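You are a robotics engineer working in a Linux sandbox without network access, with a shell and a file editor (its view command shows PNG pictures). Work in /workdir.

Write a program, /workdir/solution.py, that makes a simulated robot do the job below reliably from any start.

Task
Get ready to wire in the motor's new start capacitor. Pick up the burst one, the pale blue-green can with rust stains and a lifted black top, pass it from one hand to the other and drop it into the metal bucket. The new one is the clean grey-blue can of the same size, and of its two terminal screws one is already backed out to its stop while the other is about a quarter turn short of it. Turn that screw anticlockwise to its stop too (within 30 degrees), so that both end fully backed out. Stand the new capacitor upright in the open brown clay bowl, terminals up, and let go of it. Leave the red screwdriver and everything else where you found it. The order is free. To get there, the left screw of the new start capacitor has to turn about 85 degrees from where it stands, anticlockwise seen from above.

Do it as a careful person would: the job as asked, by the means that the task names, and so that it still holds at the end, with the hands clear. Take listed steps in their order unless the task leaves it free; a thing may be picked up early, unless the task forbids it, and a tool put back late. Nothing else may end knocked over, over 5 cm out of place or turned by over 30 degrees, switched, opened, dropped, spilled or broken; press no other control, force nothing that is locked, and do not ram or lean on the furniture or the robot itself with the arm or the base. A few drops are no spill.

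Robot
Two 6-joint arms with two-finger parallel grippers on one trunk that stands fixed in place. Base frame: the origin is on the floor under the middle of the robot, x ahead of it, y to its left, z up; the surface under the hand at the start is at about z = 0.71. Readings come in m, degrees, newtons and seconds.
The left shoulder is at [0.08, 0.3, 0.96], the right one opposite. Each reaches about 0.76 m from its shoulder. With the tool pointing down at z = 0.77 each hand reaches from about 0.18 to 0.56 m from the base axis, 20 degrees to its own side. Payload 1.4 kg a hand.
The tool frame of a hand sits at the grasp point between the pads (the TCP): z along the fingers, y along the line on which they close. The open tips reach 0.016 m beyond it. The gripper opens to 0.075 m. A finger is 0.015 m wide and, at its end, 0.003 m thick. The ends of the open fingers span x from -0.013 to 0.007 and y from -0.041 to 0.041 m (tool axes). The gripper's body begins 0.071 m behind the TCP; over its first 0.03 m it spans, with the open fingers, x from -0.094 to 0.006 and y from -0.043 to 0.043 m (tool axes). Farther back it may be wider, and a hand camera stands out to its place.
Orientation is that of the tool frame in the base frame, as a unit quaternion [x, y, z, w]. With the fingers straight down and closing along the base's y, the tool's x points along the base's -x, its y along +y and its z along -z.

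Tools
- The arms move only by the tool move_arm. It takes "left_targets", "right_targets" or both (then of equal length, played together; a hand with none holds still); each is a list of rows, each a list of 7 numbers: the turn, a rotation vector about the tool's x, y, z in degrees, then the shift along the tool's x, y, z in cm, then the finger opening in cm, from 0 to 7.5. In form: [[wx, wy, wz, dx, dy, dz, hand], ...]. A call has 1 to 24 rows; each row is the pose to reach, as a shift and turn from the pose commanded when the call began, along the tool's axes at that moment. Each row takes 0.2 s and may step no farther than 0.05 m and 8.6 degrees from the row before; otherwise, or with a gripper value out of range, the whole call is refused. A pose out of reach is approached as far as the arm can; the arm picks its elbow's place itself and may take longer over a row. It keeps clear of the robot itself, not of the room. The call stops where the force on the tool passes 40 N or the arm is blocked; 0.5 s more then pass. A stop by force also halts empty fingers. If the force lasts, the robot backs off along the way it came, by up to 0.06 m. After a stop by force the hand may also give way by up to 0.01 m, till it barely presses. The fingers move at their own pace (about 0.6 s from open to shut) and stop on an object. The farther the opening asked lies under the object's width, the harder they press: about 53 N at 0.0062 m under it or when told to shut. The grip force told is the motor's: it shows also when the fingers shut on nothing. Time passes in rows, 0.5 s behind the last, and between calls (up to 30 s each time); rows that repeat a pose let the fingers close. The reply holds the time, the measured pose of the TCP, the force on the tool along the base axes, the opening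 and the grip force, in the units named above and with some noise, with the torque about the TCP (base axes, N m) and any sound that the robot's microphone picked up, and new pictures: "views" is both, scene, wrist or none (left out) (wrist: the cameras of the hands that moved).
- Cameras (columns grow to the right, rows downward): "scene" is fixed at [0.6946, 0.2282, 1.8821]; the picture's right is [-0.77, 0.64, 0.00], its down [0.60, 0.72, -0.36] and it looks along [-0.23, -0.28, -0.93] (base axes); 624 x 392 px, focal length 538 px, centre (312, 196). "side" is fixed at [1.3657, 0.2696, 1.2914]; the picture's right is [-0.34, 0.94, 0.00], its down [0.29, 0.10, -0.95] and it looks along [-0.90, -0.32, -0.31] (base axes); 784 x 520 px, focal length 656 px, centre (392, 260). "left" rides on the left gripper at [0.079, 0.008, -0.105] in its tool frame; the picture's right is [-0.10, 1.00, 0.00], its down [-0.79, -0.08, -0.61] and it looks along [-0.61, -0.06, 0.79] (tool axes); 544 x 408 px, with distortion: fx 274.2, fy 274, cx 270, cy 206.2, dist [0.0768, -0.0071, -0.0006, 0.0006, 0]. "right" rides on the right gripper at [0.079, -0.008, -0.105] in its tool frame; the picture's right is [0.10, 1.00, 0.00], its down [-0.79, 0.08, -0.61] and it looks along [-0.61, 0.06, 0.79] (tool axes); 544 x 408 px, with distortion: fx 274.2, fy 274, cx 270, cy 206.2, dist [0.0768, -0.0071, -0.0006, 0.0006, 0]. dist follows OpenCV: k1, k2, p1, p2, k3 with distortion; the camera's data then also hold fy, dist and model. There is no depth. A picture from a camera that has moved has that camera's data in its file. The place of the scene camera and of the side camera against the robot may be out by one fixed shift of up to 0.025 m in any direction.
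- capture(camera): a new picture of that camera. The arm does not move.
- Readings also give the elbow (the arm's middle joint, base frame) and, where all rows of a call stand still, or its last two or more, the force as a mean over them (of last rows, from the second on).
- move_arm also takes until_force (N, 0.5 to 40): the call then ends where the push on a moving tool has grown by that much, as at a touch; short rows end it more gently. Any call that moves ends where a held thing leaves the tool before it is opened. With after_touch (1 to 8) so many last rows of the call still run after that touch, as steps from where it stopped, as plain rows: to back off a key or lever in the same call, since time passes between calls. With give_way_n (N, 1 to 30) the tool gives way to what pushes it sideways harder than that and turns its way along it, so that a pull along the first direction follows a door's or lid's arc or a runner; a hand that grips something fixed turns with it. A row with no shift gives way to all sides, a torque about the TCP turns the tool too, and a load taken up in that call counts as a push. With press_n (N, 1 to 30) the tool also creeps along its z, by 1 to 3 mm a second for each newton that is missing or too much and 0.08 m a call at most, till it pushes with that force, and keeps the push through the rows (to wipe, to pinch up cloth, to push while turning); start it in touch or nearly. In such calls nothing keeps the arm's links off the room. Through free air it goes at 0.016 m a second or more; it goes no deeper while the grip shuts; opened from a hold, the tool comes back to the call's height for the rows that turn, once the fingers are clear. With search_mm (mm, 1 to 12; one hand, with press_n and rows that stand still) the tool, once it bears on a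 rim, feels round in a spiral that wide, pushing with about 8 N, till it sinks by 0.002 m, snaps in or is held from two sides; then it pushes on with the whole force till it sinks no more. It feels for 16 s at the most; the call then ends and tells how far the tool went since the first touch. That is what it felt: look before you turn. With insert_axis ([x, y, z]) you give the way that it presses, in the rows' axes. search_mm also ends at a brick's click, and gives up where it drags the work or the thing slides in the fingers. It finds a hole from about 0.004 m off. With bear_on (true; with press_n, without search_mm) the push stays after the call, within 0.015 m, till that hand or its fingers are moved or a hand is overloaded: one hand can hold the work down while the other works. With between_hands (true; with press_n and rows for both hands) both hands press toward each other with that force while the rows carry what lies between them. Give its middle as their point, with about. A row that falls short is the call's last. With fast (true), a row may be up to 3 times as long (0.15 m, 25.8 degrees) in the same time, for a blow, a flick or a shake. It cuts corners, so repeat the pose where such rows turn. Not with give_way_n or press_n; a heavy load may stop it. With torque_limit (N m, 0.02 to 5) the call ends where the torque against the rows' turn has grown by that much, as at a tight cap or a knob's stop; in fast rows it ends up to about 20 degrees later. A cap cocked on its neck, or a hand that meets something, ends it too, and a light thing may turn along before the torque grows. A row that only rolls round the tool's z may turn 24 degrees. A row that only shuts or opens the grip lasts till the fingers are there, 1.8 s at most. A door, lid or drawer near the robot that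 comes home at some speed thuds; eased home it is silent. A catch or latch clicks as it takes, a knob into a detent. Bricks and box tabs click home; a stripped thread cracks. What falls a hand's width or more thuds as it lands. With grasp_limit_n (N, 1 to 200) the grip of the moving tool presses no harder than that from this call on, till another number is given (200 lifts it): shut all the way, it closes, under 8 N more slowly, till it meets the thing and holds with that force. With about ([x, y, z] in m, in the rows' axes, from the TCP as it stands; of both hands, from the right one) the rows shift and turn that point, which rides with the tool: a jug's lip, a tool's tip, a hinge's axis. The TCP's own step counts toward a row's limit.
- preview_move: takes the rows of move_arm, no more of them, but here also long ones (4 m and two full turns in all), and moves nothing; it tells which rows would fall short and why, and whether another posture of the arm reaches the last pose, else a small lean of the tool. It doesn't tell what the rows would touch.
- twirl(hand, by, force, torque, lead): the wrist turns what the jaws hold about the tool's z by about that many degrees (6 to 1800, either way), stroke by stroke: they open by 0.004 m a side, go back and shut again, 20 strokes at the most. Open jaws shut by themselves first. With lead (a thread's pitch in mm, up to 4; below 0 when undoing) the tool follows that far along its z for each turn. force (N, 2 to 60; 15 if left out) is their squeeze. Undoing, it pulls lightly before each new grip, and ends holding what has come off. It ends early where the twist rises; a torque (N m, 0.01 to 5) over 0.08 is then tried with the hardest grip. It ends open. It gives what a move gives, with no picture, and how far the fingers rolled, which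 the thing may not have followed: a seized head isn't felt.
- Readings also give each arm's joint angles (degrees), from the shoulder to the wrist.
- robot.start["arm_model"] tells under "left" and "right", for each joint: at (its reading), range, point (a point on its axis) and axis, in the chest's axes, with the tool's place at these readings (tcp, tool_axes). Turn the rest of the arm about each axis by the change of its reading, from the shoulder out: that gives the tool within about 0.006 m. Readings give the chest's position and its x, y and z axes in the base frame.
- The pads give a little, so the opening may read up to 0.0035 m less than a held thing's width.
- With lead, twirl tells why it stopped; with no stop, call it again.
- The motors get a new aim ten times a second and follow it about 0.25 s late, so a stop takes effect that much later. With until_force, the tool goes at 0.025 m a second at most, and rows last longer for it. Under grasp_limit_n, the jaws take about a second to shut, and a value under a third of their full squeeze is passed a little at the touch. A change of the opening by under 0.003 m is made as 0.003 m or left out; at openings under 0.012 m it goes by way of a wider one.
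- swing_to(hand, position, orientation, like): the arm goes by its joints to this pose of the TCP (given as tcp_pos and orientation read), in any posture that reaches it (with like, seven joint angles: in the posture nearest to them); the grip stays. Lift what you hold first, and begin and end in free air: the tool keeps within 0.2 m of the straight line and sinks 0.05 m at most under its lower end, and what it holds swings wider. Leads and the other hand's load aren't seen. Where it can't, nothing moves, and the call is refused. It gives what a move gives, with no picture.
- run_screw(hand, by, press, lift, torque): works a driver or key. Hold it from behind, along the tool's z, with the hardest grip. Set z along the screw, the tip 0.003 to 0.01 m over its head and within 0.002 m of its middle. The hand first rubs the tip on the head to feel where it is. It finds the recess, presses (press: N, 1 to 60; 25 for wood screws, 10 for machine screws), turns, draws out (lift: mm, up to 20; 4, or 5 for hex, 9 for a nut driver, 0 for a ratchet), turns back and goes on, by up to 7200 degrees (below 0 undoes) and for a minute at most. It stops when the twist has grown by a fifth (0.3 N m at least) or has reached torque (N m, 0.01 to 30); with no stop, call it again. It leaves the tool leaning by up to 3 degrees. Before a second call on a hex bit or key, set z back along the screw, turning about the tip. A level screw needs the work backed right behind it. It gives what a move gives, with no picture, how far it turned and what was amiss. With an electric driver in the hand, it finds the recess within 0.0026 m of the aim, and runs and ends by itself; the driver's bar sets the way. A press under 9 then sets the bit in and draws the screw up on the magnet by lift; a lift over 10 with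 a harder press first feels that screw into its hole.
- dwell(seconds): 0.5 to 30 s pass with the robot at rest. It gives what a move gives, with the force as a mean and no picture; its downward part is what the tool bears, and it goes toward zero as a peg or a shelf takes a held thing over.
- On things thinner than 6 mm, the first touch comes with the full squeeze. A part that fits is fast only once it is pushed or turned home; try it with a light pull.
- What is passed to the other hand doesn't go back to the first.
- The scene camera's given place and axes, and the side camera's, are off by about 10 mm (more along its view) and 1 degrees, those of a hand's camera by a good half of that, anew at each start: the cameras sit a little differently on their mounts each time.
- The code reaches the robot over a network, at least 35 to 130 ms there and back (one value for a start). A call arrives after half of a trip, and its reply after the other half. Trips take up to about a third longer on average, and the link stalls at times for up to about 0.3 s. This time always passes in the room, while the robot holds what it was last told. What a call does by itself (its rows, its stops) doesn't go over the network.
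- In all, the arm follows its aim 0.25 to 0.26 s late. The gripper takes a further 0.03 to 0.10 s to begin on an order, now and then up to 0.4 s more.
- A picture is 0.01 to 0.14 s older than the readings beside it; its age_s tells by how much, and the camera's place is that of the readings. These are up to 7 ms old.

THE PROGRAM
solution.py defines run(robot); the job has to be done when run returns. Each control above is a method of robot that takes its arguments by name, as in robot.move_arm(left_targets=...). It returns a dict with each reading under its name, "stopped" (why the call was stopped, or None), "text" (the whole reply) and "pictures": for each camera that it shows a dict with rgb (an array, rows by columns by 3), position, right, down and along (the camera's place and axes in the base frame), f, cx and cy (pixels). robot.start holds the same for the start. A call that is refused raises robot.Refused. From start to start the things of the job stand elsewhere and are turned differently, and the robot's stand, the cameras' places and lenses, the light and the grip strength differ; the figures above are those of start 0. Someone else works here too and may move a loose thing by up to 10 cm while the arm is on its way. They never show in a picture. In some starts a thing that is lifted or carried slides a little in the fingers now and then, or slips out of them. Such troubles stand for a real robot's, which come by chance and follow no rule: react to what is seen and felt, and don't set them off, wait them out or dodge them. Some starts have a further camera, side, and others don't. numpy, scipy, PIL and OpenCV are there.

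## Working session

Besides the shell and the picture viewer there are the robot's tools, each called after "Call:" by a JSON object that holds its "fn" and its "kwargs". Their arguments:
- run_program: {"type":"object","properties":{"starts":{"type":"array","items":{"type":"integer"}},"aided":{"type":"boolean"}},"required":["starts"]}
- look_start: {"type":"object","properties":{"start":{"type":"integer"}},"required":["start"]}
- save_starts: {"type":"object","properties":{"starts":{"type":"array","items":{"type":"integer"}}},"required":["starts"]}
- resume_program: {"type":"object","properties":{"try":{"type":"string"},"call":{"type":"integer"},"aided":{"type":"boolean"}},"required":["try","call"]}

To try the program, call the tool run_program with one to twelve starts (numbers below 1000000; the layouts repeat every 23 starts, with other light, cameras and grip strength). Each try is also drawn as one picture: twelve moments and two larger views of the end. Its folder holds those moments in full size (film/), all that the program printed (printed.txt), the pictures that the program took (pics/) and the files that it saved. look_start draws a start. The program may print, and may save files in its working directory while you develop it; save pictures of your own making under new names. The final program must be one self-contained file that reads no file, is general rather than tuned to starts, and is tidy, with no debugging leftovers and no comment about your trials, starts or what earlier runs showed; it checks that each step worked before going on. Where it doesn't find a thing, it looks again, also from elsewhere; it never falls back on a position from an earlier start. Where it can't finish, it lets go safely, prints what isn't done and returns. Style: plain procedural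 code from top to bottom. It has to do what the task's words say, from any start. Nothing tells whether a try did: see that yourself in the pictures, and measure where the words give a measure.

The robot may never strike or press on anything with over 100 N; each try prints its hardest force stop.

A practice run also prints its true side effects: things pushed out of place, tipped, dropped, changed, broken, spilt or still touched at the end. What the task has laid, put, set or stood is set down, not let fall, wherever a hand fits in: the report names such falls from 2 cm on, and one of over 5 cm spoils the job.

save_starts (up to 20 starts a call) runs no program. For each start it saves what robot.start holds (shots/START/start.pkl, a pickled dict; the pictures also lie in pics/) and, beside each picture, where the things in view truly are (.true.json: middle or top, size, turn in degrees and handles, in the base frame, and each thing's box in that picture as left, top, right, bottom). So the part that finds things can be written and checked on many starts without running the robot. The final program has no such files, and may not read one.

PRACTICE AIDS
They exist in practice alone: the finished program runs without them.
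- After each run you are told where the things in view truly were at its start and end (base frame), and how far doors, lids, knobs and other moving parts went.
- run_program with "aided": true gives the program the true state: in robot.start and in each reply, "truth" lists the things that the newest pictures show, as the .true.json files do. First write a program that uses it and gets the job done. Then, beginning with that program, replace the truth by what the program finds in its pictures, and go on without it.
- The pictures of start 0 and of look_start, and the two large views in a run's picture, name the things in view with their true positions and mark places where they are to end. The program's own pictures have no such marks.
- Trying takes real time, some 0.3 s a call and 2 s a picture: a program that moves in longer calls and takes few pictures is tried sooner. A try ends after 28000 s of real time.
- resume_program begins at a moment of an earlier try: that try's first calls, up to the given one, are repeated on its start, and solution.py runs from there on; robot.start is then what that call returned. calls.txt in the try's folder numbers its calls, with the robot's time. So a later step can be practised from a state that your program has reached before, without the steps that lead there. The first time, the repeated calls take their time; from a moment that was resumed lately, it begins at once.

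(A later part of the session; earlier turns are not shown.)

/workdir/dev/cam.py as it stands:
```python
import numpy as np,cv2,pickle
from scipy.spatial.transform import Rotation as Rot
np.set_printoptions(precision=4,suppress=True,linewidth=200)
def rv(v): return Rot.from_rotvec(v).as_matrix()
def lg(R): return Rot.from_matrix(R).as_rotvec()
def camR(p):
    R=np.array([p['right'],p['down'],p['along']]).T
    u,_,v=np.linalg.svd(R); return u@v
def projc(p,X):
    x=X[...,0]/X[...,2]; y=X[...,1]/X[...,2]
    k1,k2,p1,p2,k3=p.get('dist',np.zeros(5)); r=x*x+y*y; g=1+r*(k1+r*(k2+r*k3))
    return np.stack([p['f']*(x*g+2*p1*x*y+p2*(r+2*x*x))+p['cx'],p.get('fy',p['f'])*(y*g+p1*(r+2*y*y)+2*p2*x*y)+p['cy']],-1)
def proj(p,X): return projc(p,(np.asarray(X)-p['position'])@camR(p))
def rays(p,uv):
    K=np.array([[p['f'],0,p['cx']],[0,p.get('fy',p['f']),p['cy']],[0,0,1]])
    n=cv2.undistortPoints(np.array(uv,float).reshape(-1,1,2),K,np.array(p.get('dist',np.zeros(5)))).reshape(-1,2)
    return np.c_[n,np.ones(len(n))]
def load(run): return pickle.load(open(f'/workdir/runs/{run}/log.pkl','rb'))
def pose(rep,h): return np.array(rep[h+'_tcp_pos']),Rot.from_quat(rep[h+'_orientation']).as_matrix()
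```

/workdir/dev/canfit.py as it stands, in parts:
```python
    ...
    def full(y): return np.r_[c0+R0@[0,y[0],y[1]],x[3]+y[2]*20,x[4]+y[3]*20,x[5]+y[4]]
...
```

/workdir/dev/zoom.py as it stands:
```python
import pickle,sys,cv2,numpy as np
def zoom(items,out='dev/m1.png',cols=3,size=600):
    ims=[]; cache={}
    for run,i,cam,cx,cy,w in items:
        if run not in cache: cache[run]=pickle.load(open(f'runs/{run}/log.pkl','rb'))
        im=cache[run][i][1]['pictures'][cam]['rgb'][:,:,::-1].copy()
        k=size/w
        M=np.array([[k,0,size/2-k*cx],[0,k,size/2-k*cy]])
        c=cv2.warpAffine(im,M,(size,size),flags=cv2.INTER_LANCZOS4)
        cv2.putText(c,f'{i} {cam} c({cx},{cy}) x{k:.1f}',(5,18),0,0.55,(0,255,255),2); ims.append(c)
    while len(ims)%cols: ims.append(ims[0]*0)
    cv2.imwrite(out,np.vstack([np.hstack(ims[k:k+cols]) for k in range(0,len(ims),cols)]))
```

View /workdir/dev/m1.png

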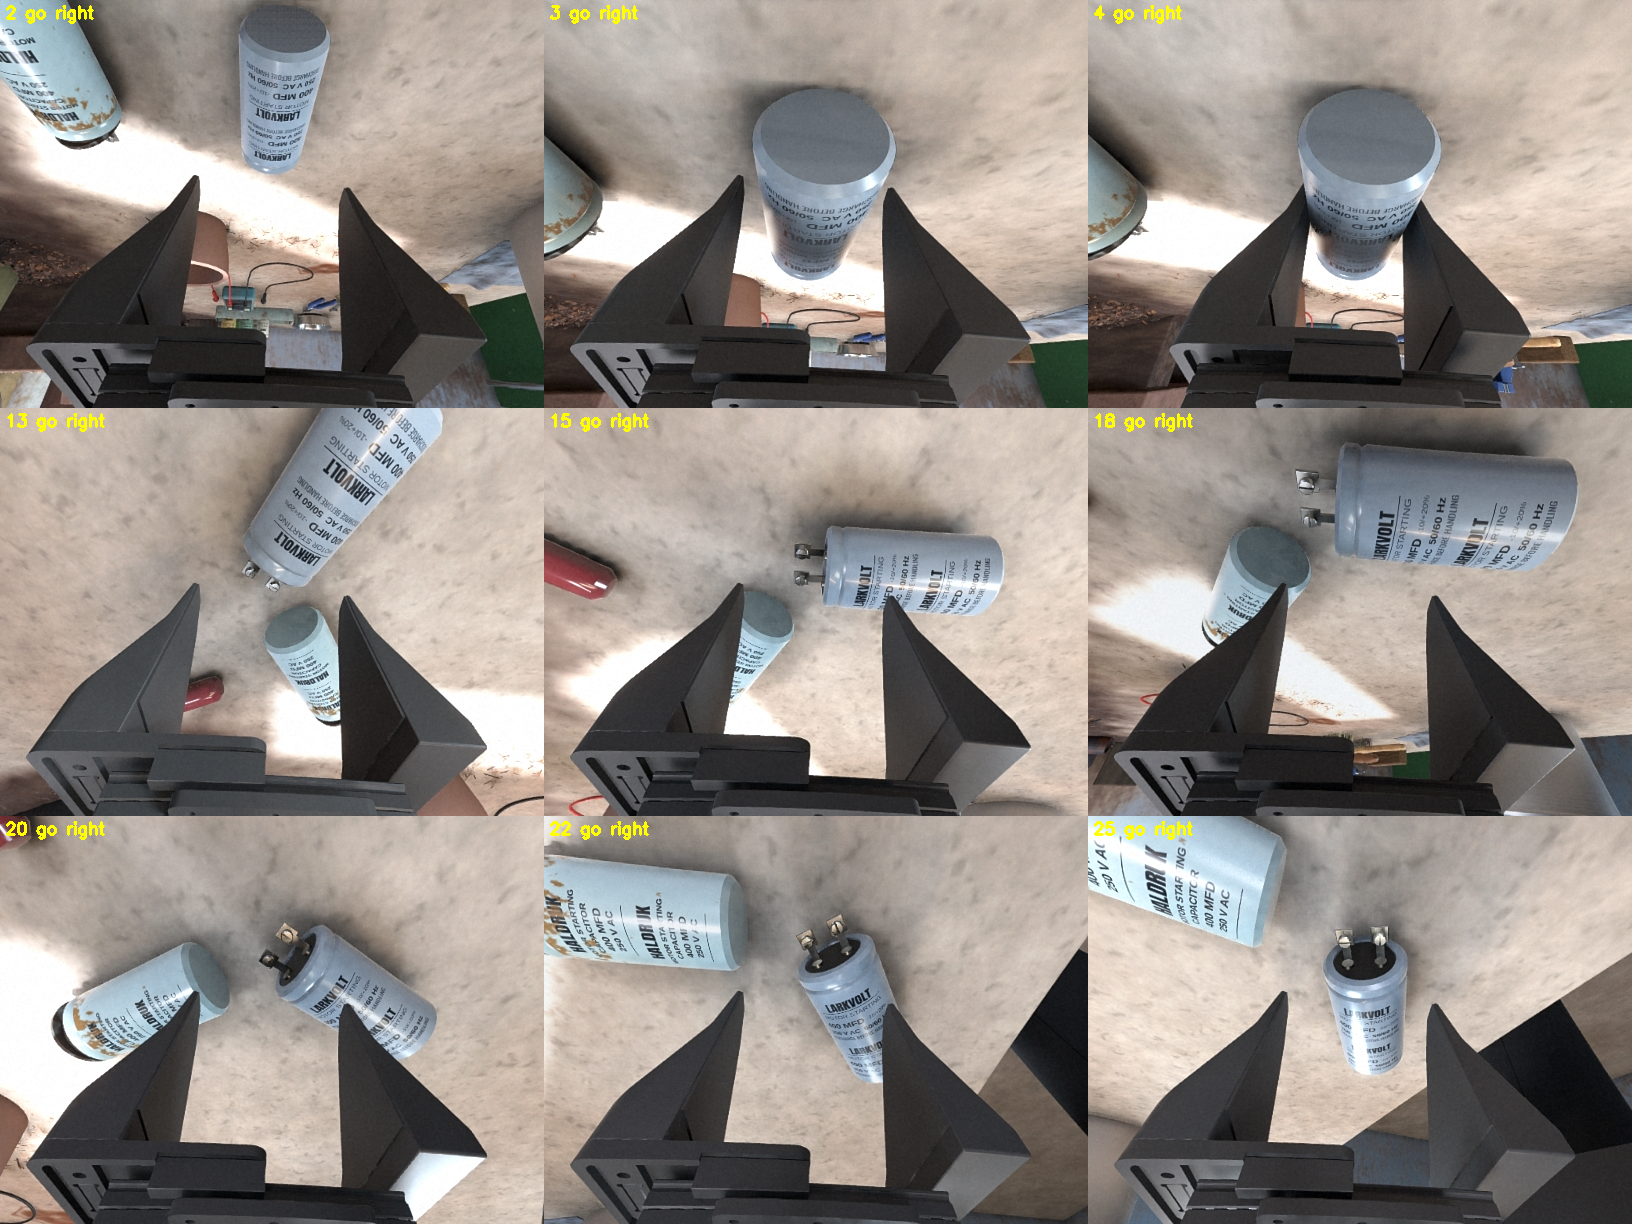

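```bash
cd /workdir; python3 -c "
import sys; sys.path.insert(0,'dev')
from zoom import zoom
zoom([('003_start0',i,'right',280,200,200) for i in (3,4,5,6,7,8)],size=540)
"; python3 - <<'E'
import sys; sys.path.insert(0,'/workdir/dev')
from cam import *
L=load('003_start0')
for i in range(3,10): print(i,L[i][1]['right_opening'],L[i][1]['right_finger_force'],L[i][1]['right_tcp_pos'])
p=L[3][1]['pictures']['right']; print({k:v for k,v in p.items() if k!='rgb'})
print(L[3][1]['text'])
print(L[0][1].keys())
E
```

```text
3 0.0749 0.1 [0.3986, -0.2509, 0.8985]
4 0.0499 0.2 [0.3994, -0.2506, 0.8999]
5 0.0301 0.1 [0.3994, -0.2505, 0.9005]
6 0.015 0.0 [0.3995, -0.2503, 0.9005]
7 0.008 0.0 [0.3995, -0.2502, 0.9005]
8 0.0 41.0 [0.3995, -0.2505, 0.9005]
9 0.0749 0.0 [0.3996, -0.2507, 0.9005]
{'position': array([ 0.3189, -0.2586,  1.0034]), 'right': array([-0.1017,  0.9948, -0.0024]), 'down': array([0.7857, 0.0819, 0.6131]), 'along': array([ 0.6102,  0.0605, -0.79  ]), 'f': 274.2, 'cx': 270.0, 'cy': 206.2, 'fy': 274.0, 'dist': array([ 0.0768, -0.0071, -0.0006,  0.0006,  0.    ]), 'model': 'radial', 'age_s': 0.034}
clock: 3.7
left_tcp_pos: [0.3007, 0.3016, 1.0316]
left_orientation: [0.0, 1.0, 0.003, -0.002]
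left_wrist_force: [-2.5, 0.3, -1.6]
left_mean force: [-2.23, -0.15, -2.05]
left_torque: [-0.01, -0.05, -0.02]
left_opening: 0.0749
left_finger_force: 0.1
left_joint angles: [-0.1, 4.0, 0.0, 88.7, 87.6, 90.3, -0.1]
left_elbow: [0.0981, 0.3, 1.223]
right_tcp_pos: [0.3986, -0.2509, 0.8985]
right_orientation: [-0.002, 1.0, -0.002, 0.001]
right_wrist_force: [-3.4, -1.0, -1.5]
right_mean force: [-2.87, -0.71, -1.58]
right_torque: [0.03, -0.02, 0.04]
right_opening: 0.0749
right_finger_force: 0.1
right_joint angles: [7.4, 26.9, 0.0, 89.8, 63.2, 90.2, 7.2]
right_elbow: [0.198, -0.2819, 1.1949]
right joints allow a turn about the tool's z of: [110.0, -130.0]
chest position: [0.0001, -0.0001, 0.9601]
chest axes: [[1.0, 0.0, 0.0], [0.0, 1.0, 0.0], [0.0, 0.0, 1.0]]
dict_keys(['stopped', 'text', 'clock', 'left_tcp_pos', 'left_orientation', 'left_wrist_force', 'left_torque', 'left_opening', 'left_finger_force', 'left_joint angles', 'left_elbow', 'right_tcp_pos', 'right_orientation', 'right_wrist_force', 'right_torque', 'right_opening', 'right_finger_force', 'right_joint angles', 'right_elbow', 'chest position', 'chest axes', 'truth', 'pictures', 'arm_model'])
```

View /workdir/dev/m1.png

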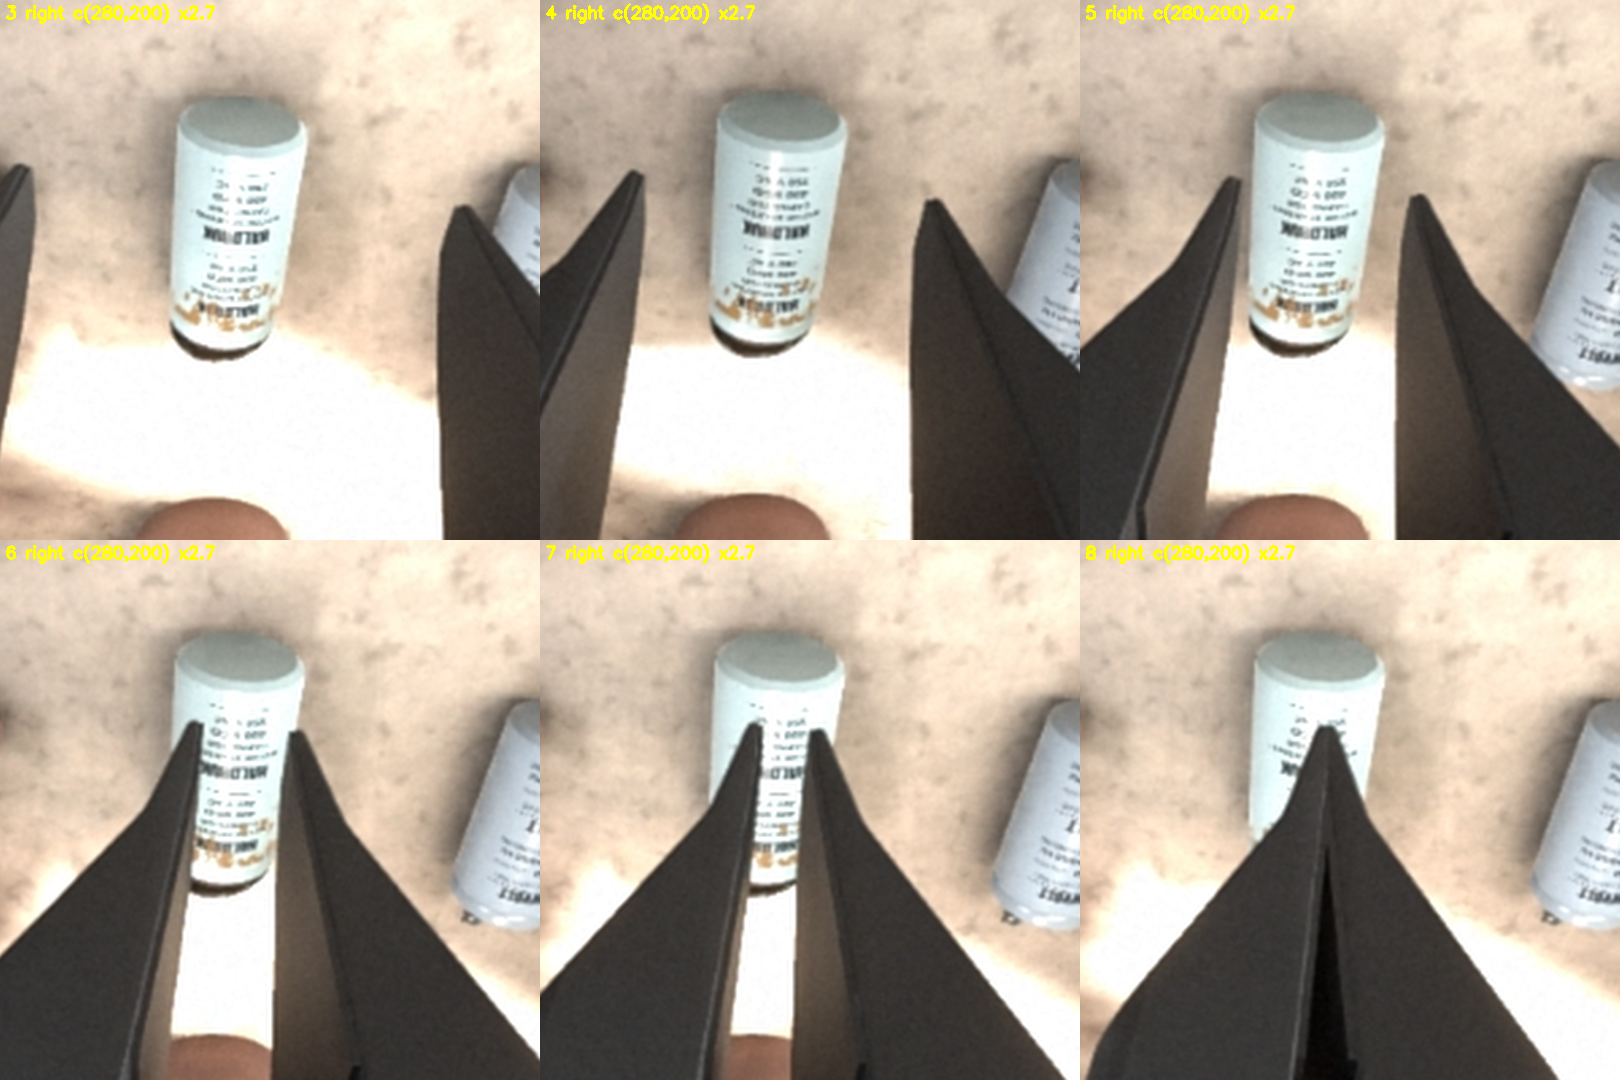

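```bash
cd /workdir; cat > dev/mktpl.py <<'E'
import numpy as np,cv2,zlib,base64
M=np.load('dev/label_full.npy').astype(np.float32)
# output grid: 0.5 mm cells, columns u from -0.01475, rows arc from -0.023
us=-0.0145+0.0005*np.arange(76); arc=(np.arange(96)-47.5)*0.0005
U,A=np.meshgrid(us,arc)
B=cv2.GaussianBlur(M,(0,0),0.5)
T=cv2.remap(B,((U+0.065)/0.00025).astype(np.float32),((np.degrees(A/0.025)+90)/0.6).astype(np.float32),cv2.INTER_CUBIC)
ink=np.clip((0.95-T)/0.75,0,1)
q=np.round(ink*3).astype(np.uint8)
s=base64.b85encode(zlib.compress((q.reshape(-1,4)@[64,16,4,1]).astype(np.uint8).tobytes(),9)).decode(); print(len(s))
open('dev/label.b85','w').write(s)
cv2.imwrite('dev/m1.png',cv2.resize(np.hstack([np.clip(T*230,0,255),255-q*80]).astype(np.uint8),None,fx=8,fy=8,interpolation=cv2.INTER_CUBIC))
E
python3 dev/mktpl.py
```

```text
962
```

View /workdir/dev/m1.png

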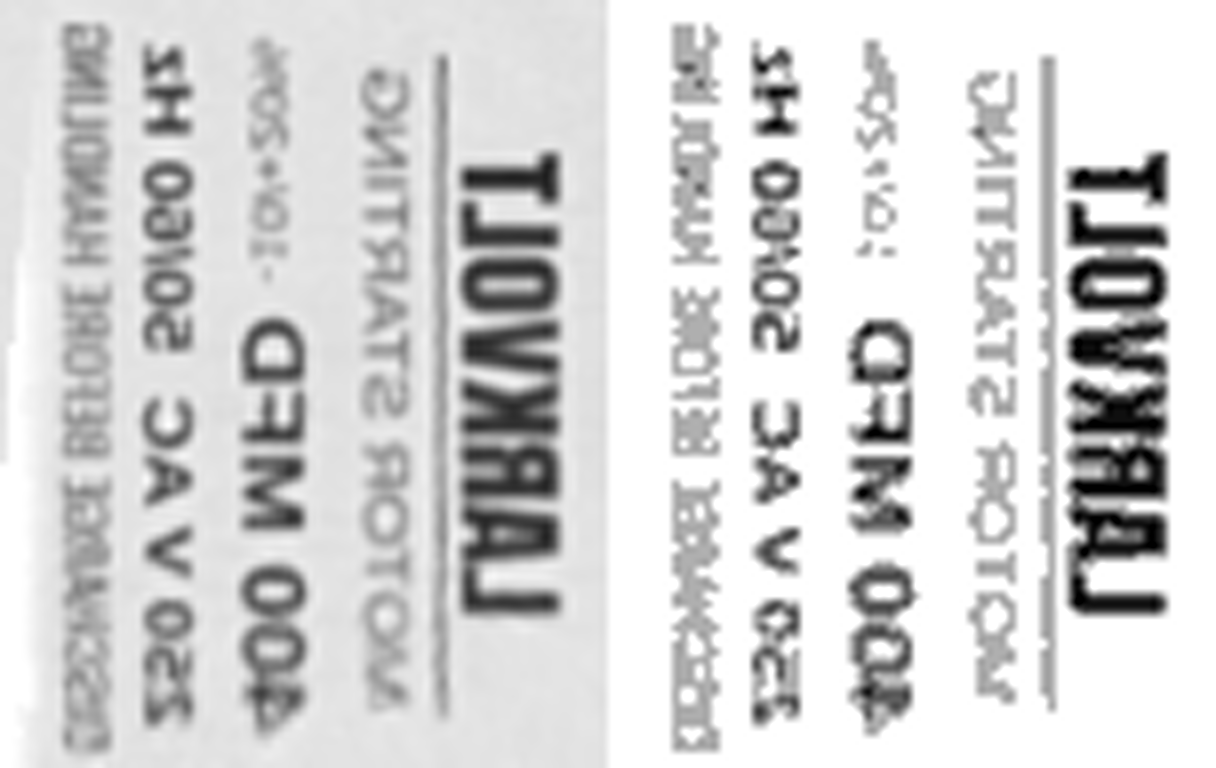

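```bash
cd /workdir; cat > dev/vis.py <<'E'
import base64, zlib
import cv2
import numpy as np
from scipy.optimize import least_squares
from scipy.spatial.transform import Rotation
LABEL_BITS=open('/workdir/dev/label.b85').read()
UP=np.array([0.,0,1])
CAN_R=0.025
NEW_SHAPE=[(-0.060,0.022),(-0.057,0.025),(0.036,0.025),(0.039,0.0225)]
TIP=np.array([0.0065,0.0008,0.0155])
def turn(v): return Rotation.from_rotvec(v).as_matrix()
def turn_of(R): return Rotation.from_matrix(R).as_rotvec()
def unit(v): return v/np.linalg.norm(v,axis=-1,keepdims=True)
def camera(pic):
    u,_,v=np.linalg.svd(np.array([pic['right'],pic['down'],pic['along']],float).T)
    rgb=np.asarray(pic['rgb'],np.float32)
    return dict(pos=np.array(pic['position'],float),R=u@v,f=np.array([pic['f'],pic.get('fy',pic['f'])]),c=np.array([pic['cx'],pic['cy']]),
                dist=np.array(pic.get('dist',np.zeros(5)),float),rgb=rgb,free=np.ones(rgb.shape[:2],np.float32))
def project(cam,X):
    q=(X-cam['pos'])@cam['R']; z=np.maximum(q[...,2],1e-3)
    x,y=np.clip(q[...,0]/z,-2,2),np.clip(q[...,1]/z,-2,2); r=x*x+y*y; k1,k2,p1,p2,k3=cam['dist']
    g=1+r*(k1+r*(k2+r*k3))
    return np.stack([x*g+2*p1*x*y+p2*(r+2*x*x),y*g+p1*(r+2*y*y)+2*p2*x*y],-1)*cam['f']+cam['c']
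def sample(img,px):
    px=px.astype(np.float32); return cv2.remap(img,px[...,0],px[...,1],cv2.INTER_LINEAR,borderValue=0)
def find_tip(cam,px):
    k=4; x,y=np.round(px).astype(int)-24
    g=cv2.resize(cam['rgb'][y:y+56,x:x+48].mean(2),None,fx=k,fy=k,interpolation=cv2.INTER_CUBIC)
    lo,hi=np.percentile(g,3),np.median(g[:12*k])
    if hi<1.6*lo+15: return None
    n,lab=cv2.connectedComponents((g<(lo+hi)/2).astype(np.uint8))
    rows,cols=np.nonzero(lab==np.bincount(lab[-1],minlength=2)[1:].argmax()+1)
    if len(rows)<50 or rows.min()<k: return None
    top=rows<rows.min()+2*k
    return np.array([x+(cols[top].mean()+.5)/k-.5,y+(rows[top].mean()+.5)/k-.5])
def tips(tool,opening):
    p,R=tool; return p+np.array([(TIP+[0,opening/2,0])*[1,s,1] for s in (-1,1)])@R.T
FINGER=np.array([[.008,-.001,.018],[.008,.004,.018],[-.007,-.001,.018],[-.06,-.002,-.045],[.008,-.002,-.06],[.008,.011,-.01],[.008,.04,-.058],[-.03,.04,-.07]])
def mask_hand(cam,tool,opening):
    p,R=tool
    for s in (-1,1):
        cv2.fillConvexPoly(cam['free'],cv2.convexHull(project(cam,p+((FINGER+[0,opening/2,0])*[1,s,1])@R.T).astype(np.int32)),0)
    cam['free'][int(project(cam,p+R@[0.006,0,-0.06])[1]):]=0
def outline(cam,pose,shape,n=120):
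    a=np.linspace(0,2*np.pi,72,endpoint=False)
    P=np.concatenate([np.c_[np.full(72,u),r*np.sin(a),r*np.cos(a)] for u,r in shape])
    q=(pose[0]+P@pose[1].T-cam['pos'])@cam['R']; q=q[:,:2]/np.maximum(q[:,2:],1e-3)
    hull=cv2.convexHull(q.astype(np.float32),returnPoints=False)[:,0]; hull=np.r_[hull,hull[0]]
    s=np.r_[0,np.cumsum(np.linalg.norm(np.diff(P[hull],axis=0),axis=1))]
    t=np.linspace(0,s[-1],n,endpoint=False)
    P=np.stack([np.interp(t,s,P[hull,k]) for k in range(3)],1)
    px=project(cam,pose[0]+P@pose[1].T); d=unit(np.roll(px,-1,0)-np.roll(px,1,0))
    return P,px,np.c_[d[:,1],-d[:,0]]
def blueness(rgb): return np.log((rgb[...,2]+12)/(rgb[...,0]+12))
def edges(cam,img,px,normal,reach,least):
    t=np.arange(-reach-2,reach+2.1,0.5); along=normal[:,::-1]*[1,-1]
    grid=px[:,None]+t[:,None]*normal[:,None]
    prof=sum(sample(img,grid+k*along[:,None]) for k in (-1,0,1))/3
    ok=sample(cam['free'],grid)>0.99
    step=(prof[:,:-4]-prof[:,4:])*(ok[:,:-4]&ok[:,4:])
    k=np.clip((step*np.exp(-0.5*(t[2:-2]/reach/1.5)**2)).argmax(1),1,step.shape[1]-2); i=np.arange(len(k))
    a,b,c=step[i,k-1],step[i,k],step[i,k+1]
    off=t[k+2]+0.25*np.clip((a-c)/np.minimum(a-2*b+c,-1e-6),-2,2)
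    seen=ok[:,len(t)//2-5:len(t)//2+6].all(1)
    return px+off[:,None]*normal,seen&(b>least),seen
def label_ink():
    bits=np.frombuffer(zlib.decompress(base64.b85decode(LABEL_BITS)),np.uint8)
    block=((bits[:,None]>>np.array([6,4,2,0]))&3).reshape(96,76).astype(np.float32)/3
    lower=np.pad(block,((0,0),(0,78))); 
    return cv2.GaussianBlur((lower+np.roll(lower,-1,1)*(np.arange(154)<153))/2+np.pad(block,((0,0),(78,0))),(0,0),0.7)
INK=label_ink(); INK_U0=-0.0145-78*0.0005
def skin(row,col):
    a=(row-47.5)*0.0005/CAN_R
    return np.stack([INK_U0+0.0005*col+0*a,CAN_R*np.sin(a)+0*col,CAN_R*np.cos(a)+0*col],-1)
def unwrap(cam,pose,rows,cols):
    P=skin(np.arange(-rows,96+rows)[:,None],np.arange(-cols,154+cols)[None])
    X=pose[0]+P@pose[1].T; px=project(cam,X)
    facing=((P*[0,1,1]/CAN_R)@pose[1].T*unit(cam['pos']-X)).sum(-1)
    ok=(facing>0.3)&(sample(cam['free'],px)>0.99)&(P[...,0]>-0.056)&(P[...,0]<0.028)
    g=sample(np.ascontiguousarray(cam['rgb'][...,1]),px)
    paper=cv2.blur(cv2.morphologyEx(cv2.blur(g,(2,2)),cv2.MORPH_CLOSE,np.ones((1,23))),(15,1))
    return (np.clip(1-g/(paper+5),0,1)*ok).astype(np.float32),ok
def label_points(cam,pose,reach):
    ink,ok=unwrap(cam,pose,reach,reach); P,px=[],[]
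    for r in range(0,73,12):
        for c in range(0,131,13):
            if ok[r+reach-1:r+reach+25,c+reach-1:c+reach+25].mean()<0.98: continue
            patch=INK[r:r+24,c:c+24]
            if patch.std()<0.06: continue
            s=cv2.matchTemplate(ink[r:r+24+2*reach,c:c+24+2*reach],patch,cv2.TM_CCOEFF_NORMED)
            i,j=np.unravel_index(s.argmax(),s.shape)
            if s[i,j]<0.55 or min(i,j)==0 or max(i,j)==2*reach: continue
            di=0.5*(s[i-1,j]-s[i+1,j])/min(s[i-1,j]-2*s[i,j]+s[i+1,j],-1e-6); dj=0.5*(s[i,j-1]-s[i,j+1])/min(s[i,j-1]-2*s[i,j]+s[i,j+1],-1e-6)
            P.append(skin(np.array(r+11.5),np.array(c+11.5))); px.append(project(cam,pose[0]+pose[1]@skin(np.array(r+11.5+i+di-reach),np.array(c+11.5+j+dj-reach))))
    return np.array(P).reshape(-1,3),np.array(px).reshape(-1,2)
def label_shift(cam,pose):
    ink,ok=unwrap(cam,pose,157,24); soft=lambda a: cv2.GaussianBlur(a,(0,0),1.3)
    ink=soft(ink); m=ok.astype(np.float32); T=soft(INK); one=np.ones_like(T)
    cc=lambda a,b: cv2.matchTemplate(a,b,cv2.TM_CCORR)
    n=cc(m,one)+1; a,b=cc(ink*m,one),cc(m,T)
    s=(cc(ink*m,T)-a*b/n)/np.sqrt(np.maximum((cc(ink*ink*m,one)-a*a/n)*(cc(m,T*T)-b*b/n),1e-3))*np.sqrt(np.minimum(n/4000,1))
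    i,j=np.unravel_index(s.argmax(),s.shape)
    return s[i,j],(pose[0]+pose[1][:,0]*(j-24)*0.0005,pose[1]@turn([-(i-157)*0.0005/CAN_R,0,0]))
def adjust(cam,pose,P,px,normal,weight,soft):
    def moved(x): return pose[0]+x[:3]*0.01,turn(x[3:]*0.1)@pose[1]
    def miss(x):
        p,R=moved(x); return np.r_[((project(cam,p+P@R.T)-px)*normal).sum(1)*weight,x*0.3*soft]
    return moved(least_squares(miss,np.zeros(6),loss='cauchy',f_scale=soft,max_nfev=20).x)
def fit_outline(cam,pose,shape,reaches=(20,12,6,3,3)):
    img=cv2.GaussianBlur(blueness(cam['rgb']),(0,0),0.7)
    for reach in reaches:
        P,px,nrm=outline(cam,pose,shape); hit,ok,seen=edges(cam,img,px,nrm,reach,0.04)
        if ok.sum()<15: return pose,0
        pose=adjust(cam,pose,P[ok],hit[ok],nrm[ok],1,reach/4)
    miss=np.abs(((project(cam,pose[0]+P@pose[1].T)-hit)*nrm).sum(1))
    return pose,(ok&(miss<1.2)).sum()/max(seen.sum(),40)
def fit_label(cam,pose):
    img=cv2.GaussianBlur(blueness(cam['rgb']),(0,0),0.7)
    for reach in (6,4,3):
        L,lpx=label_points(cam,pose,reach)
        if len(L)<6: return pose,0,0
        P,px,nrm=outline(cam,pose,NEW_SHAPE); hit,ok,_=edges(cam,img,px,nrm,3,0.04)
        pose=adjust(cam,pose,np.r_[L,L,P[ok]],np.r_[lpx,lpx,hit[ok]],np.r_[np.repeat(np.eye(2),len(L),0),nrm[ok]],np.r_[np.ones(2*len(L)),np.full(ok.sum(),0.3)],0.4)
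    miss=np.linalg.norm(project(cam,pose[0]+L@pose[1].T)-lpx,axis=1)
    return pose,(miss<0.8).sum(),np.median(miss)
E
cat > dev/t.py <<'E'
import sys; sys.path.insert(0,'/workdir/dev')
from vis import *
from cam import load,pose as tpose
import pickle,time
np.set_printoptions(precision=4,suppress=True,linewidth=200)
L=load('003_start0'); D=[]
for i in range(3,8):
    rep=L[i][1]; cam=camera(rep['pictures']['right']); tool=tpose(rep,'right'); T=tips(tool,rep['right_opening'])
    px=project(cam,T); f=np.array([find_tip(cam,p) for p in px]); print(i,px.ravel(),f.ravel()); D.append((cam,tool,rep['right_opening'],f))
def res(x,D):
    out=[]
    for cam,tool,o,f in D:
        c=dict(cam); c['pos']=cam['pos']+tool[1]@x[:3]; out.append((project(c,tips(tool,o+2*x[3]))-f).ravel())
    return np.concatenate(out)
r=least_squares(res,np.zeros(4),args=(D,),x_scale=1e-3); print(r.x*1000,r.fun)
for d in D[:3]: print(least_squares(lambda x:res(np.r_[x,r.x[3]],[d]),np.zeros(3),x_scale=1e-3).x*1000)
for run in ('008_start1','008_start8'):
  L=load(run); BA=pickle.load(open(f'runs/{run}/ba.pkl','rb')); ims=[]
  x=np.load('dev/canx.npy'); rng=np.random.default_rng(0)
  if run=='008_start8':
    t=[t for t in L[10][1]['truth'] if t['name']=='new start capacitor'][0]; x[:3]=t['centre']; x[3]=np.radians(t['yaw']+90)
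  for i in range(10,33):
    rep=L[i][1]
    if 'right' not in rep.get('pictures',{}) or (i,'right') not in BA: continue
    cam=camera(rep['pictures']['right']); tool=tpose(rep,'right')
    T=tips(tool,rep['right_opening']); f=[find_tip(cam,p) for p in project(cam,T)]
    if i==10: dl=least_squares(lambda y:res(np.r_[y,r.x[3]],[(cam,tool,rep['right_opening'],np.array(f))]),np.zeros(3),x_scale=1e-3).x; print('mount',dl)
    cam['pos']=cam['pos']+tool[1]@dl; mask_hand(cam,tool,rep['right_opening'])
    cam['R'],cam['pos']=BA[i,'right'][:2]
    ps=(x[:3]+rng.normal(0,0.004,3),turn(rng.normal(0,0.05,3))@turn([0,0,x[3]]))
    t0=time.time(); ps,q=fit_outline(cam,ps,NEW_SHAPE); s1=ps[0]+ps[1]@[0.0535,0,0]
    sc,ps=label_shift(cam,ps); ps,n,m=fit_label(cam,ps)
    print(i,'q %.2f sc %.2f n %d miss %.2f'%(q,sc,n,m),'outline',s1,'label',ps[0]+ps[1]@[0.0535,0,0],np.degrees(Rotation.from_matrix(ps[1]).as_euler('ZYX')).round(1),'%.2fs'%(time.time()-t0),f[0],f[1])
    im=(cam['rgb']*(0.6+0.4*cam['free'][...,None]))[...,::-1].astype(np.uint8).copy(); im[cv2.Canny((cam['free']*255).astype(np.uint8),50,100)>0]=(0,255,255)
    for p in outline(cam,ps,NEW_SHAPE)[1]: cv2.circle(im,tuple((p*16).astype(int)),8,(0,0,255),-1,cv2.LINE_AA,4)
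    for v in (-1,1): cv2.circle(im,tuple((project(cam,ps[0]+ps[1]@[0.0535,v*0.0095,0.0055])*16).astype(int)),16,(0,255,0),-1,cv2.LINE_AA,4)
    ims.append(im)
  if run=='008_start1': cv2.imwrite('dev/m1.png',np.vstack([np.hstack(ims[k:k+3]) for k in (0,4,9)]))
E
python3 dev/t.py
```

```text
3 [194.6418 169.011  344.4885 181.5268] [173.2922 157.9391 366.8237 162.1827]
4 [220.1825 170.9518 320.9554 179.3256] [214.6358 164.0151 325.7259 174.6792]
5 [239.2845 172.8235 301.2449 178.03  ] [236.4162 166.1941 305.2708 172.7396]
6 [254.0361 174.2715 286.4691 176.9554] [251.9205 167.9924 290.2242 171.0341]
7 [261.0518 174.833  279.803  176.3887] [259.198  168.4945 282.6372 170.9392]
[-17.5597   1.5529  23.0473  -1.0218] [ 4.1214  1.6264 -4.9151 13.1206 -4.7928 -1.9602  6.4031 -2.2525 -2.257  -1.6827  2.0853 -1.9507  0.8474 -1.5783 -1.5532 -1.5879  2.4463 -1.3458 -2.3618 -2.2132]
[-21.9817   1.7823  25.2734]
[-11.3516   1.2958  13.958 ]
[-13.5439   1.1073  17.5016]
mount [-0.0001 -0.0004  0.0061]
10 q 0.99 sc 0.94 n 72 miss 0.14 outline [ 0.4059 -0.1876  0.7352] label [ 0.4054 -0.1871  0.7346] [-59.9   0.9   0.2] 0.17s [194.8765 175.6821] [346.632  188.4851]
11 q 0.98 sc 0.93 n 31 miss 0.09 outline [ 0.4053 -0.1874  0.7352] label [ 0.4054 -0.1874  0.7351] [-59.9   0.8   0.1] 0.14s [194.9771 175.6753] [346.5171 188.7563]
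12 q 1.00 sc 0.80 n 7 miss 0.15 outline [ 0.4056 -0.1871  0.7348] label [ 0.4057 -0.1874  0.7351] [-59.8   0.8   0. ] 0.11s [195.0216 175.6585] [346.726 188.258]
13 q 0.98 sc 0.96 n 58 miss 0.28 outline [ 0.4058 -0.1879  0.7349] label [ 0.4063 -0.1876  0.7335] [-59.9   0.4   0.8] 0.16s [194.9138 175.6918] [346.5464 188.2804]
14 q 0.89 sc 0.96 n 55 miss 0.26 outline [ 0.4056 -0.1879  0.735 ] label [ 0.4063 -0.1874  0.734 ] [-60.    0.1   0.9] 0.17s [194.8284 175.7009] [346.6234 188.2185]
15 q 0.75 sc 0.91 n 43 miss 0.29 outline [ 0.4078 -0.185   0.7296] label [ 0.4064 -0.1863  0.7325] [-59.7   0.7   0.8] 0.16s [194.96   175.4872] [342.3036 185.8903]
16 q 0.83 sc 0.93 n 66 miss 0.28 outline [ 0.4057 -0.1873  0.7348] label [ 0.4058 -0.1874  0.7346] [-60.1  -0.1   0.9] 0.17s [194.9198 175.9353] [346.5991 188.2319]
17 q 0.92 sc 0.94 n 66 miss 0.25 outline [ 0.4061 -0.1872  0.7331] label [ 0.406  -0.1873  0.734 ] [-60.   -0.    0.9] 0.17s [195.1312 175.9531] [346.722 188.227]
18 q 0.79 sc 0.93 n 47 miss 0.23 outline [ 0.4071 -0.1866  0.7332] label [ 0.406  -0.1874  0.7346] [-60.   -0.1   0.8] 0.17s [194.8199 175.693 ] [346.6728 188.2158]
19 q 0.74 sc 0.93 n 33 miss 0.20 outline [ 0.407  -0.1869  0.7341] label [ 0.4064 -0.1872  0.7345] [-60.   -0.    0.6] 0.14s [194.7571 175.6661] [346.6814 188.4177]
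20 q 0.88 sc 0.82 n 21 miss 0.19 outline [ 0.4066 -0.1872  0.7304] label [ 0.4059 -0.1874  0.7345] [-60.   -0.1   0.9] 0.11s [195.0533 175.788 ] [346.6341 188.439 ]
21 q 0.69 sc 0.82 n 42 miss 0.18 outline [ 0.4063 -0.1869  0.7328] label [ 0.4056 -0.1877  0.7349] [-60.1  -0.2   0.3] 0.13s [194.8991 175.9657] [346.9455 187.9295]
22 q 0.95 sc 0.89 n 35 miss 0.11 outline [ 0.4057 -0.1879  0.7339] label [ 0.4056 -0.1881  0.7353] [-60.2  -0.4   0.1] 0.12s [195.0938 175.6813] [346.5999 188.1679]
23 q 0.92 sc 0.63 n 20 miss 0.11 outline [ 0.4056 -0.1911  0.7388] label [ 0.4055 -0.1878  0.7348] [-60.    0.    0.2] 0.12s [194.9495 175.7028] [345.875  187.2444]
24 q 0.94 sc 0.95 n 77 miss 0.16 outline [ 0.4056 -0.1884  0.7375] label [ 0.4058 -0.188   0.7356] [-60.   -0.5   0.5] 0.14s [194.9985 175.6707] [346.6719 188.2292]
25 q 0.93 sc 0.68 n 41 miss 0.14 outline [ 0.4068 -0.1911  0.7391] label [ 0.4058 -0.188   0.7352] [-60.1  -0.2   0.5] 0.13s [194.9589 175.7055] [346.6697 188.2111]
26 q 0.97 sc 0.65 n 11 miss 0.34 outline [ 0.4074 -0.1926  0.7386] label [ 0.4052 -0.1877  0.7348] [-60.5  -0.   18.8] 0.12s [194.8639 175.6835] [346.6813 188.2177]
27 q 0.33 sc 0.00 n 0 miss 0.00 outline [ 0.409  -0.1982  0.7388] label [ 0.4032 -0.1877  0.7386] [-61.3  -1.  139.3] 0.08s [195.0485 175.9362] [346.6612 188.2105]
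28 q 0.37 sc 0.31 n 0 miss 0.00 outline [ 0.4018 -0.1956  0.7447] label [ 0.4031 -0.1982  0.7453] [-62.9 -11.6  10.3] 0.08s [194.8783 175.6724] [346.8276 188.7308]
29 q 0.99 sc 0.95 n 66 miss 0.20 outline [ 0.406  -0.1874  0.7345] label [ 0.4062 -0.1874  0.7341] [-60.   -0.3   1.1] 0.13s [194.9602 175.9546] [346.6806 188.1944]
30 q 0.99 sc 0.97 n 66 miss 0.21 outline [ 0.4059 -0.1881  0.735 ] label [ 0.4062 -0.1876  0.7335] [-59.8   0.7   0.8] 0.12s [194.7212 175.4974] [346.5538 188.221 ]
31 q 0.99 sc 0.94 n 40 miss 0.18 outline [ 0.4056 -0.1875  0.7349] label [ 0.4056 -0.1876  0.7349] [-60.    0.4  -0. ] 0.12s [194.928  175.6811] [346.3529 188.2794]
32 q 0.99 sc 0.96 n 66 miss 0.20 outline [ 0.4057 -0.1879  0.7356] label [ 0.4065 -0.1874  0.7334] [-60.    0.2   1.2] 0.13s [194.8486 175.713 ] [346.6234 188.2185]
mount [ 0.0009 -0.0003  0.0045]
10 q 1.00 sc 0.92 n 69 miss 0.14 outline [ 0.4051 -0.1792  0.7351] label [ 0.4051 -0.179   0.7337] [-58.3   0.8  -0. ] 0.22s [196.5795 174.7292] [345.9698 188.4583]
11 q 0.97 sc 0.92 n 35 miss 0.07 outline [ 0.4052 -0.1789  0.7336] label [ 0.4049 -0.1785  0.7344] [-58.2   0.5  -0.1] 0.18s [196.625  174.7617] [345.921  188.5294]
12 q 0.96 sc 0.86 n 8 miss 0.08 outline [ 0.4042 -0.1778  0.7367] label [ 0.4047 -0.1783  0.7342] [-58.3   0.6  -0.2] 0.15s [196.5166 174.7072] [345.963  188.2746]
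13 q 0.99 sc 0.96 n 60 miss 0.25 outline [ 0.4053 -0.179   0.734 ] label [ 0.4058 -0.1786  0.7329] [-58.3   0.3   0.4] 0.21s [196.5504 174.7621] [345.9594 188.2305]
14 q 0.87 sc 0.95 n 55 miss 0.27 outline [ 0.4059 -0.1781  0.733 ] label [ 0.4058 -0.1782  0.7332] [-58.4   0.1   0.3] 0.21s [196.5719 174.7589] [346.0326 188.203 ]
15 q 0.83 sc 0.91 n 41 miss 0.26 outline [ 0.4061 -0.1765  0.7311] label [ 0.4057 -0.177   0.7322] [-58.2   0.4   0.2] 0.18s [183.9692 163.3036] [346.1411 188.1396]
16 q 0.82 sc 0.93 n 66 miss 0.32 outline [ 0.4052 -0.1775  0.7333] label [ 0.405  -0.1779  0.7335] [-58.4  -0.1   0.4] 0.22s [196.5324 175.0185] [346.0457 188.2491]
17 q 0.94 sc 0.93 n 66 miss 0.25 outline [ 0.4052 -0.1777  0.7326] label [ 0.4052 -0.1778  0.7328] [-58.4  -0.    0.5] 0.20s [195.8277 174.662 ] [346.1061 188.202 ]
18 q 0.78 sc 0.93 n 44 miss 0.26 outline [ 0.4071 -0.1766  0.7316] label [ 0.4055 -0.1778  0.734 ] [-58.4  -0.1   0.5] 0.20s [196.5609 174.9989] [345.9953 188.2041]
19 q 0.73 sc 0.91 n 33 miss 0.18 outline [ 0.4063 -0.1776  0.7335] label [ 0.406  -0.1778  0.7341] [-58.4  -0.1   0.1] 0.20s [196.5697 175.0033] [346.0908 188.2473]
20 q 0.89 sc 0.80 n 21 miss 0.21 outline [ 0.4058 -0.1771  0.7283] label [ 0.4049 -0.1776  0.7336] [-58.3  -0.    0.6] 0.17s [196.6447 175.0066] [345.996 188.211]
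21 q 0.68 sc 0.86 n 46 miss 0.18 outline [ 0.4042 -0.1792  0.7348] label [ 0.4045 -0.1784  0.7342] [-58.5  -0.3   0.3] 0.16s [196.6062 174.9765] [346.0713 188.4706]
22 q 0.93 sc 0.90 n 31 miss 0.14 outline [ 0.4047 -0.1779  0.7315] label [ 0.4044 -0.1783  0.7339] [-58.4  -0.4   0.3] 0.10s [196.6485 174.781 ] [346.122  188.1762]
23 q 0.91 sc 0.65 n 17 miss 0.15 outline [ 0.4045 -0.1814  0.7379] label [ 0.4041 -0.1778  0.7337] [-58.6  -0.1   0.5] 0.12s [196.6103 174.7511] [346.2045 186.9773]
24 q 0.93 sc 0.96 n 77 miss 0.19 outline [ 0.4044 -0.1787  0.7345] label [ 0.4046 -0.1787  0.7344] [-58.4  -0.6   0.5] 0.14s [196.646  174.7616] [345.9923 188.1744]
25 q 0.89 sc 0.74 n 47 miss 0.11 outline [ 0.405  -0.1798  0.7357] label [ 0.4044 -0.1784  0.7343] [-58.4  -0.3   0.5] 0.14s [196.6229 174.7646] [345.9715 188.1994]
26 q 0.93 sc 0.66 n 15 miss 0.16 outline [ 0.4061 -0.183   0.7383] label [ 0.4039 -0.178   0.7342] [-58.6  -0.2  18.1] 0.11s [196.6523 174.7578] [346.0878 188.2348]
27 q 0.83 sc 0.00 n 0 miss 0.00 outline [ 0.4053 -0.1816  0.7361] label [ 0.3991 -0.1714  0.736 ] [-58.8  -0.3 137.1] 0.07s [196.6141 174.7815] [345.8562 188.1734]
28 q 0.00 sc 0.00 n 0 miss 0.00 outline [ 0.3897 -0.2423  0.765 ] label [ 0.3861 -0.2309  0.7635] [ -72.3   -7.1 -175. ] 0.06s [196.5929 175.0032] [346.0714 188.4334]
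29 q 0.97 sc 0.95 n 66 miss 0.20 outline [ 0.405  -0.1785  0.7336] label [ 0.4054 -0.1782  0.7326] [-58.5  -0.5   0.9] 0.12s [196.6045 175.0068] [346.0633 188.1944]
30 q 0.98 sc 0.97 n 66 miss 0.21 outline [ 0.4054 -0.1792  0.7332] label [ 0.4058 -0.1788  0.732 ] [-58.2   0.5   0.8] 0.12s [196.5502 174.751 ] [345.9715 188.2152]
31 q 0.99 sc 0.94 n 42 miss 0.31 outline [ 0.4047 -0.1789  0.7337] label [ 0.4047 -0.1789  0.733 ] [-58.4   0.7   0.2] 0.13s [196.6893 174.7445] [345.8408 187.9966]
32 q 0.96 sc 0.96 n 66 miss 0.19 outline [ 0.4057 -0.1784  0.7325] label [ 0.4062 -0.1782  0.7314] [-58.3   0.3   1.2] 0.12s [196.5887 174.9839] [345.9608 188.0246]
```

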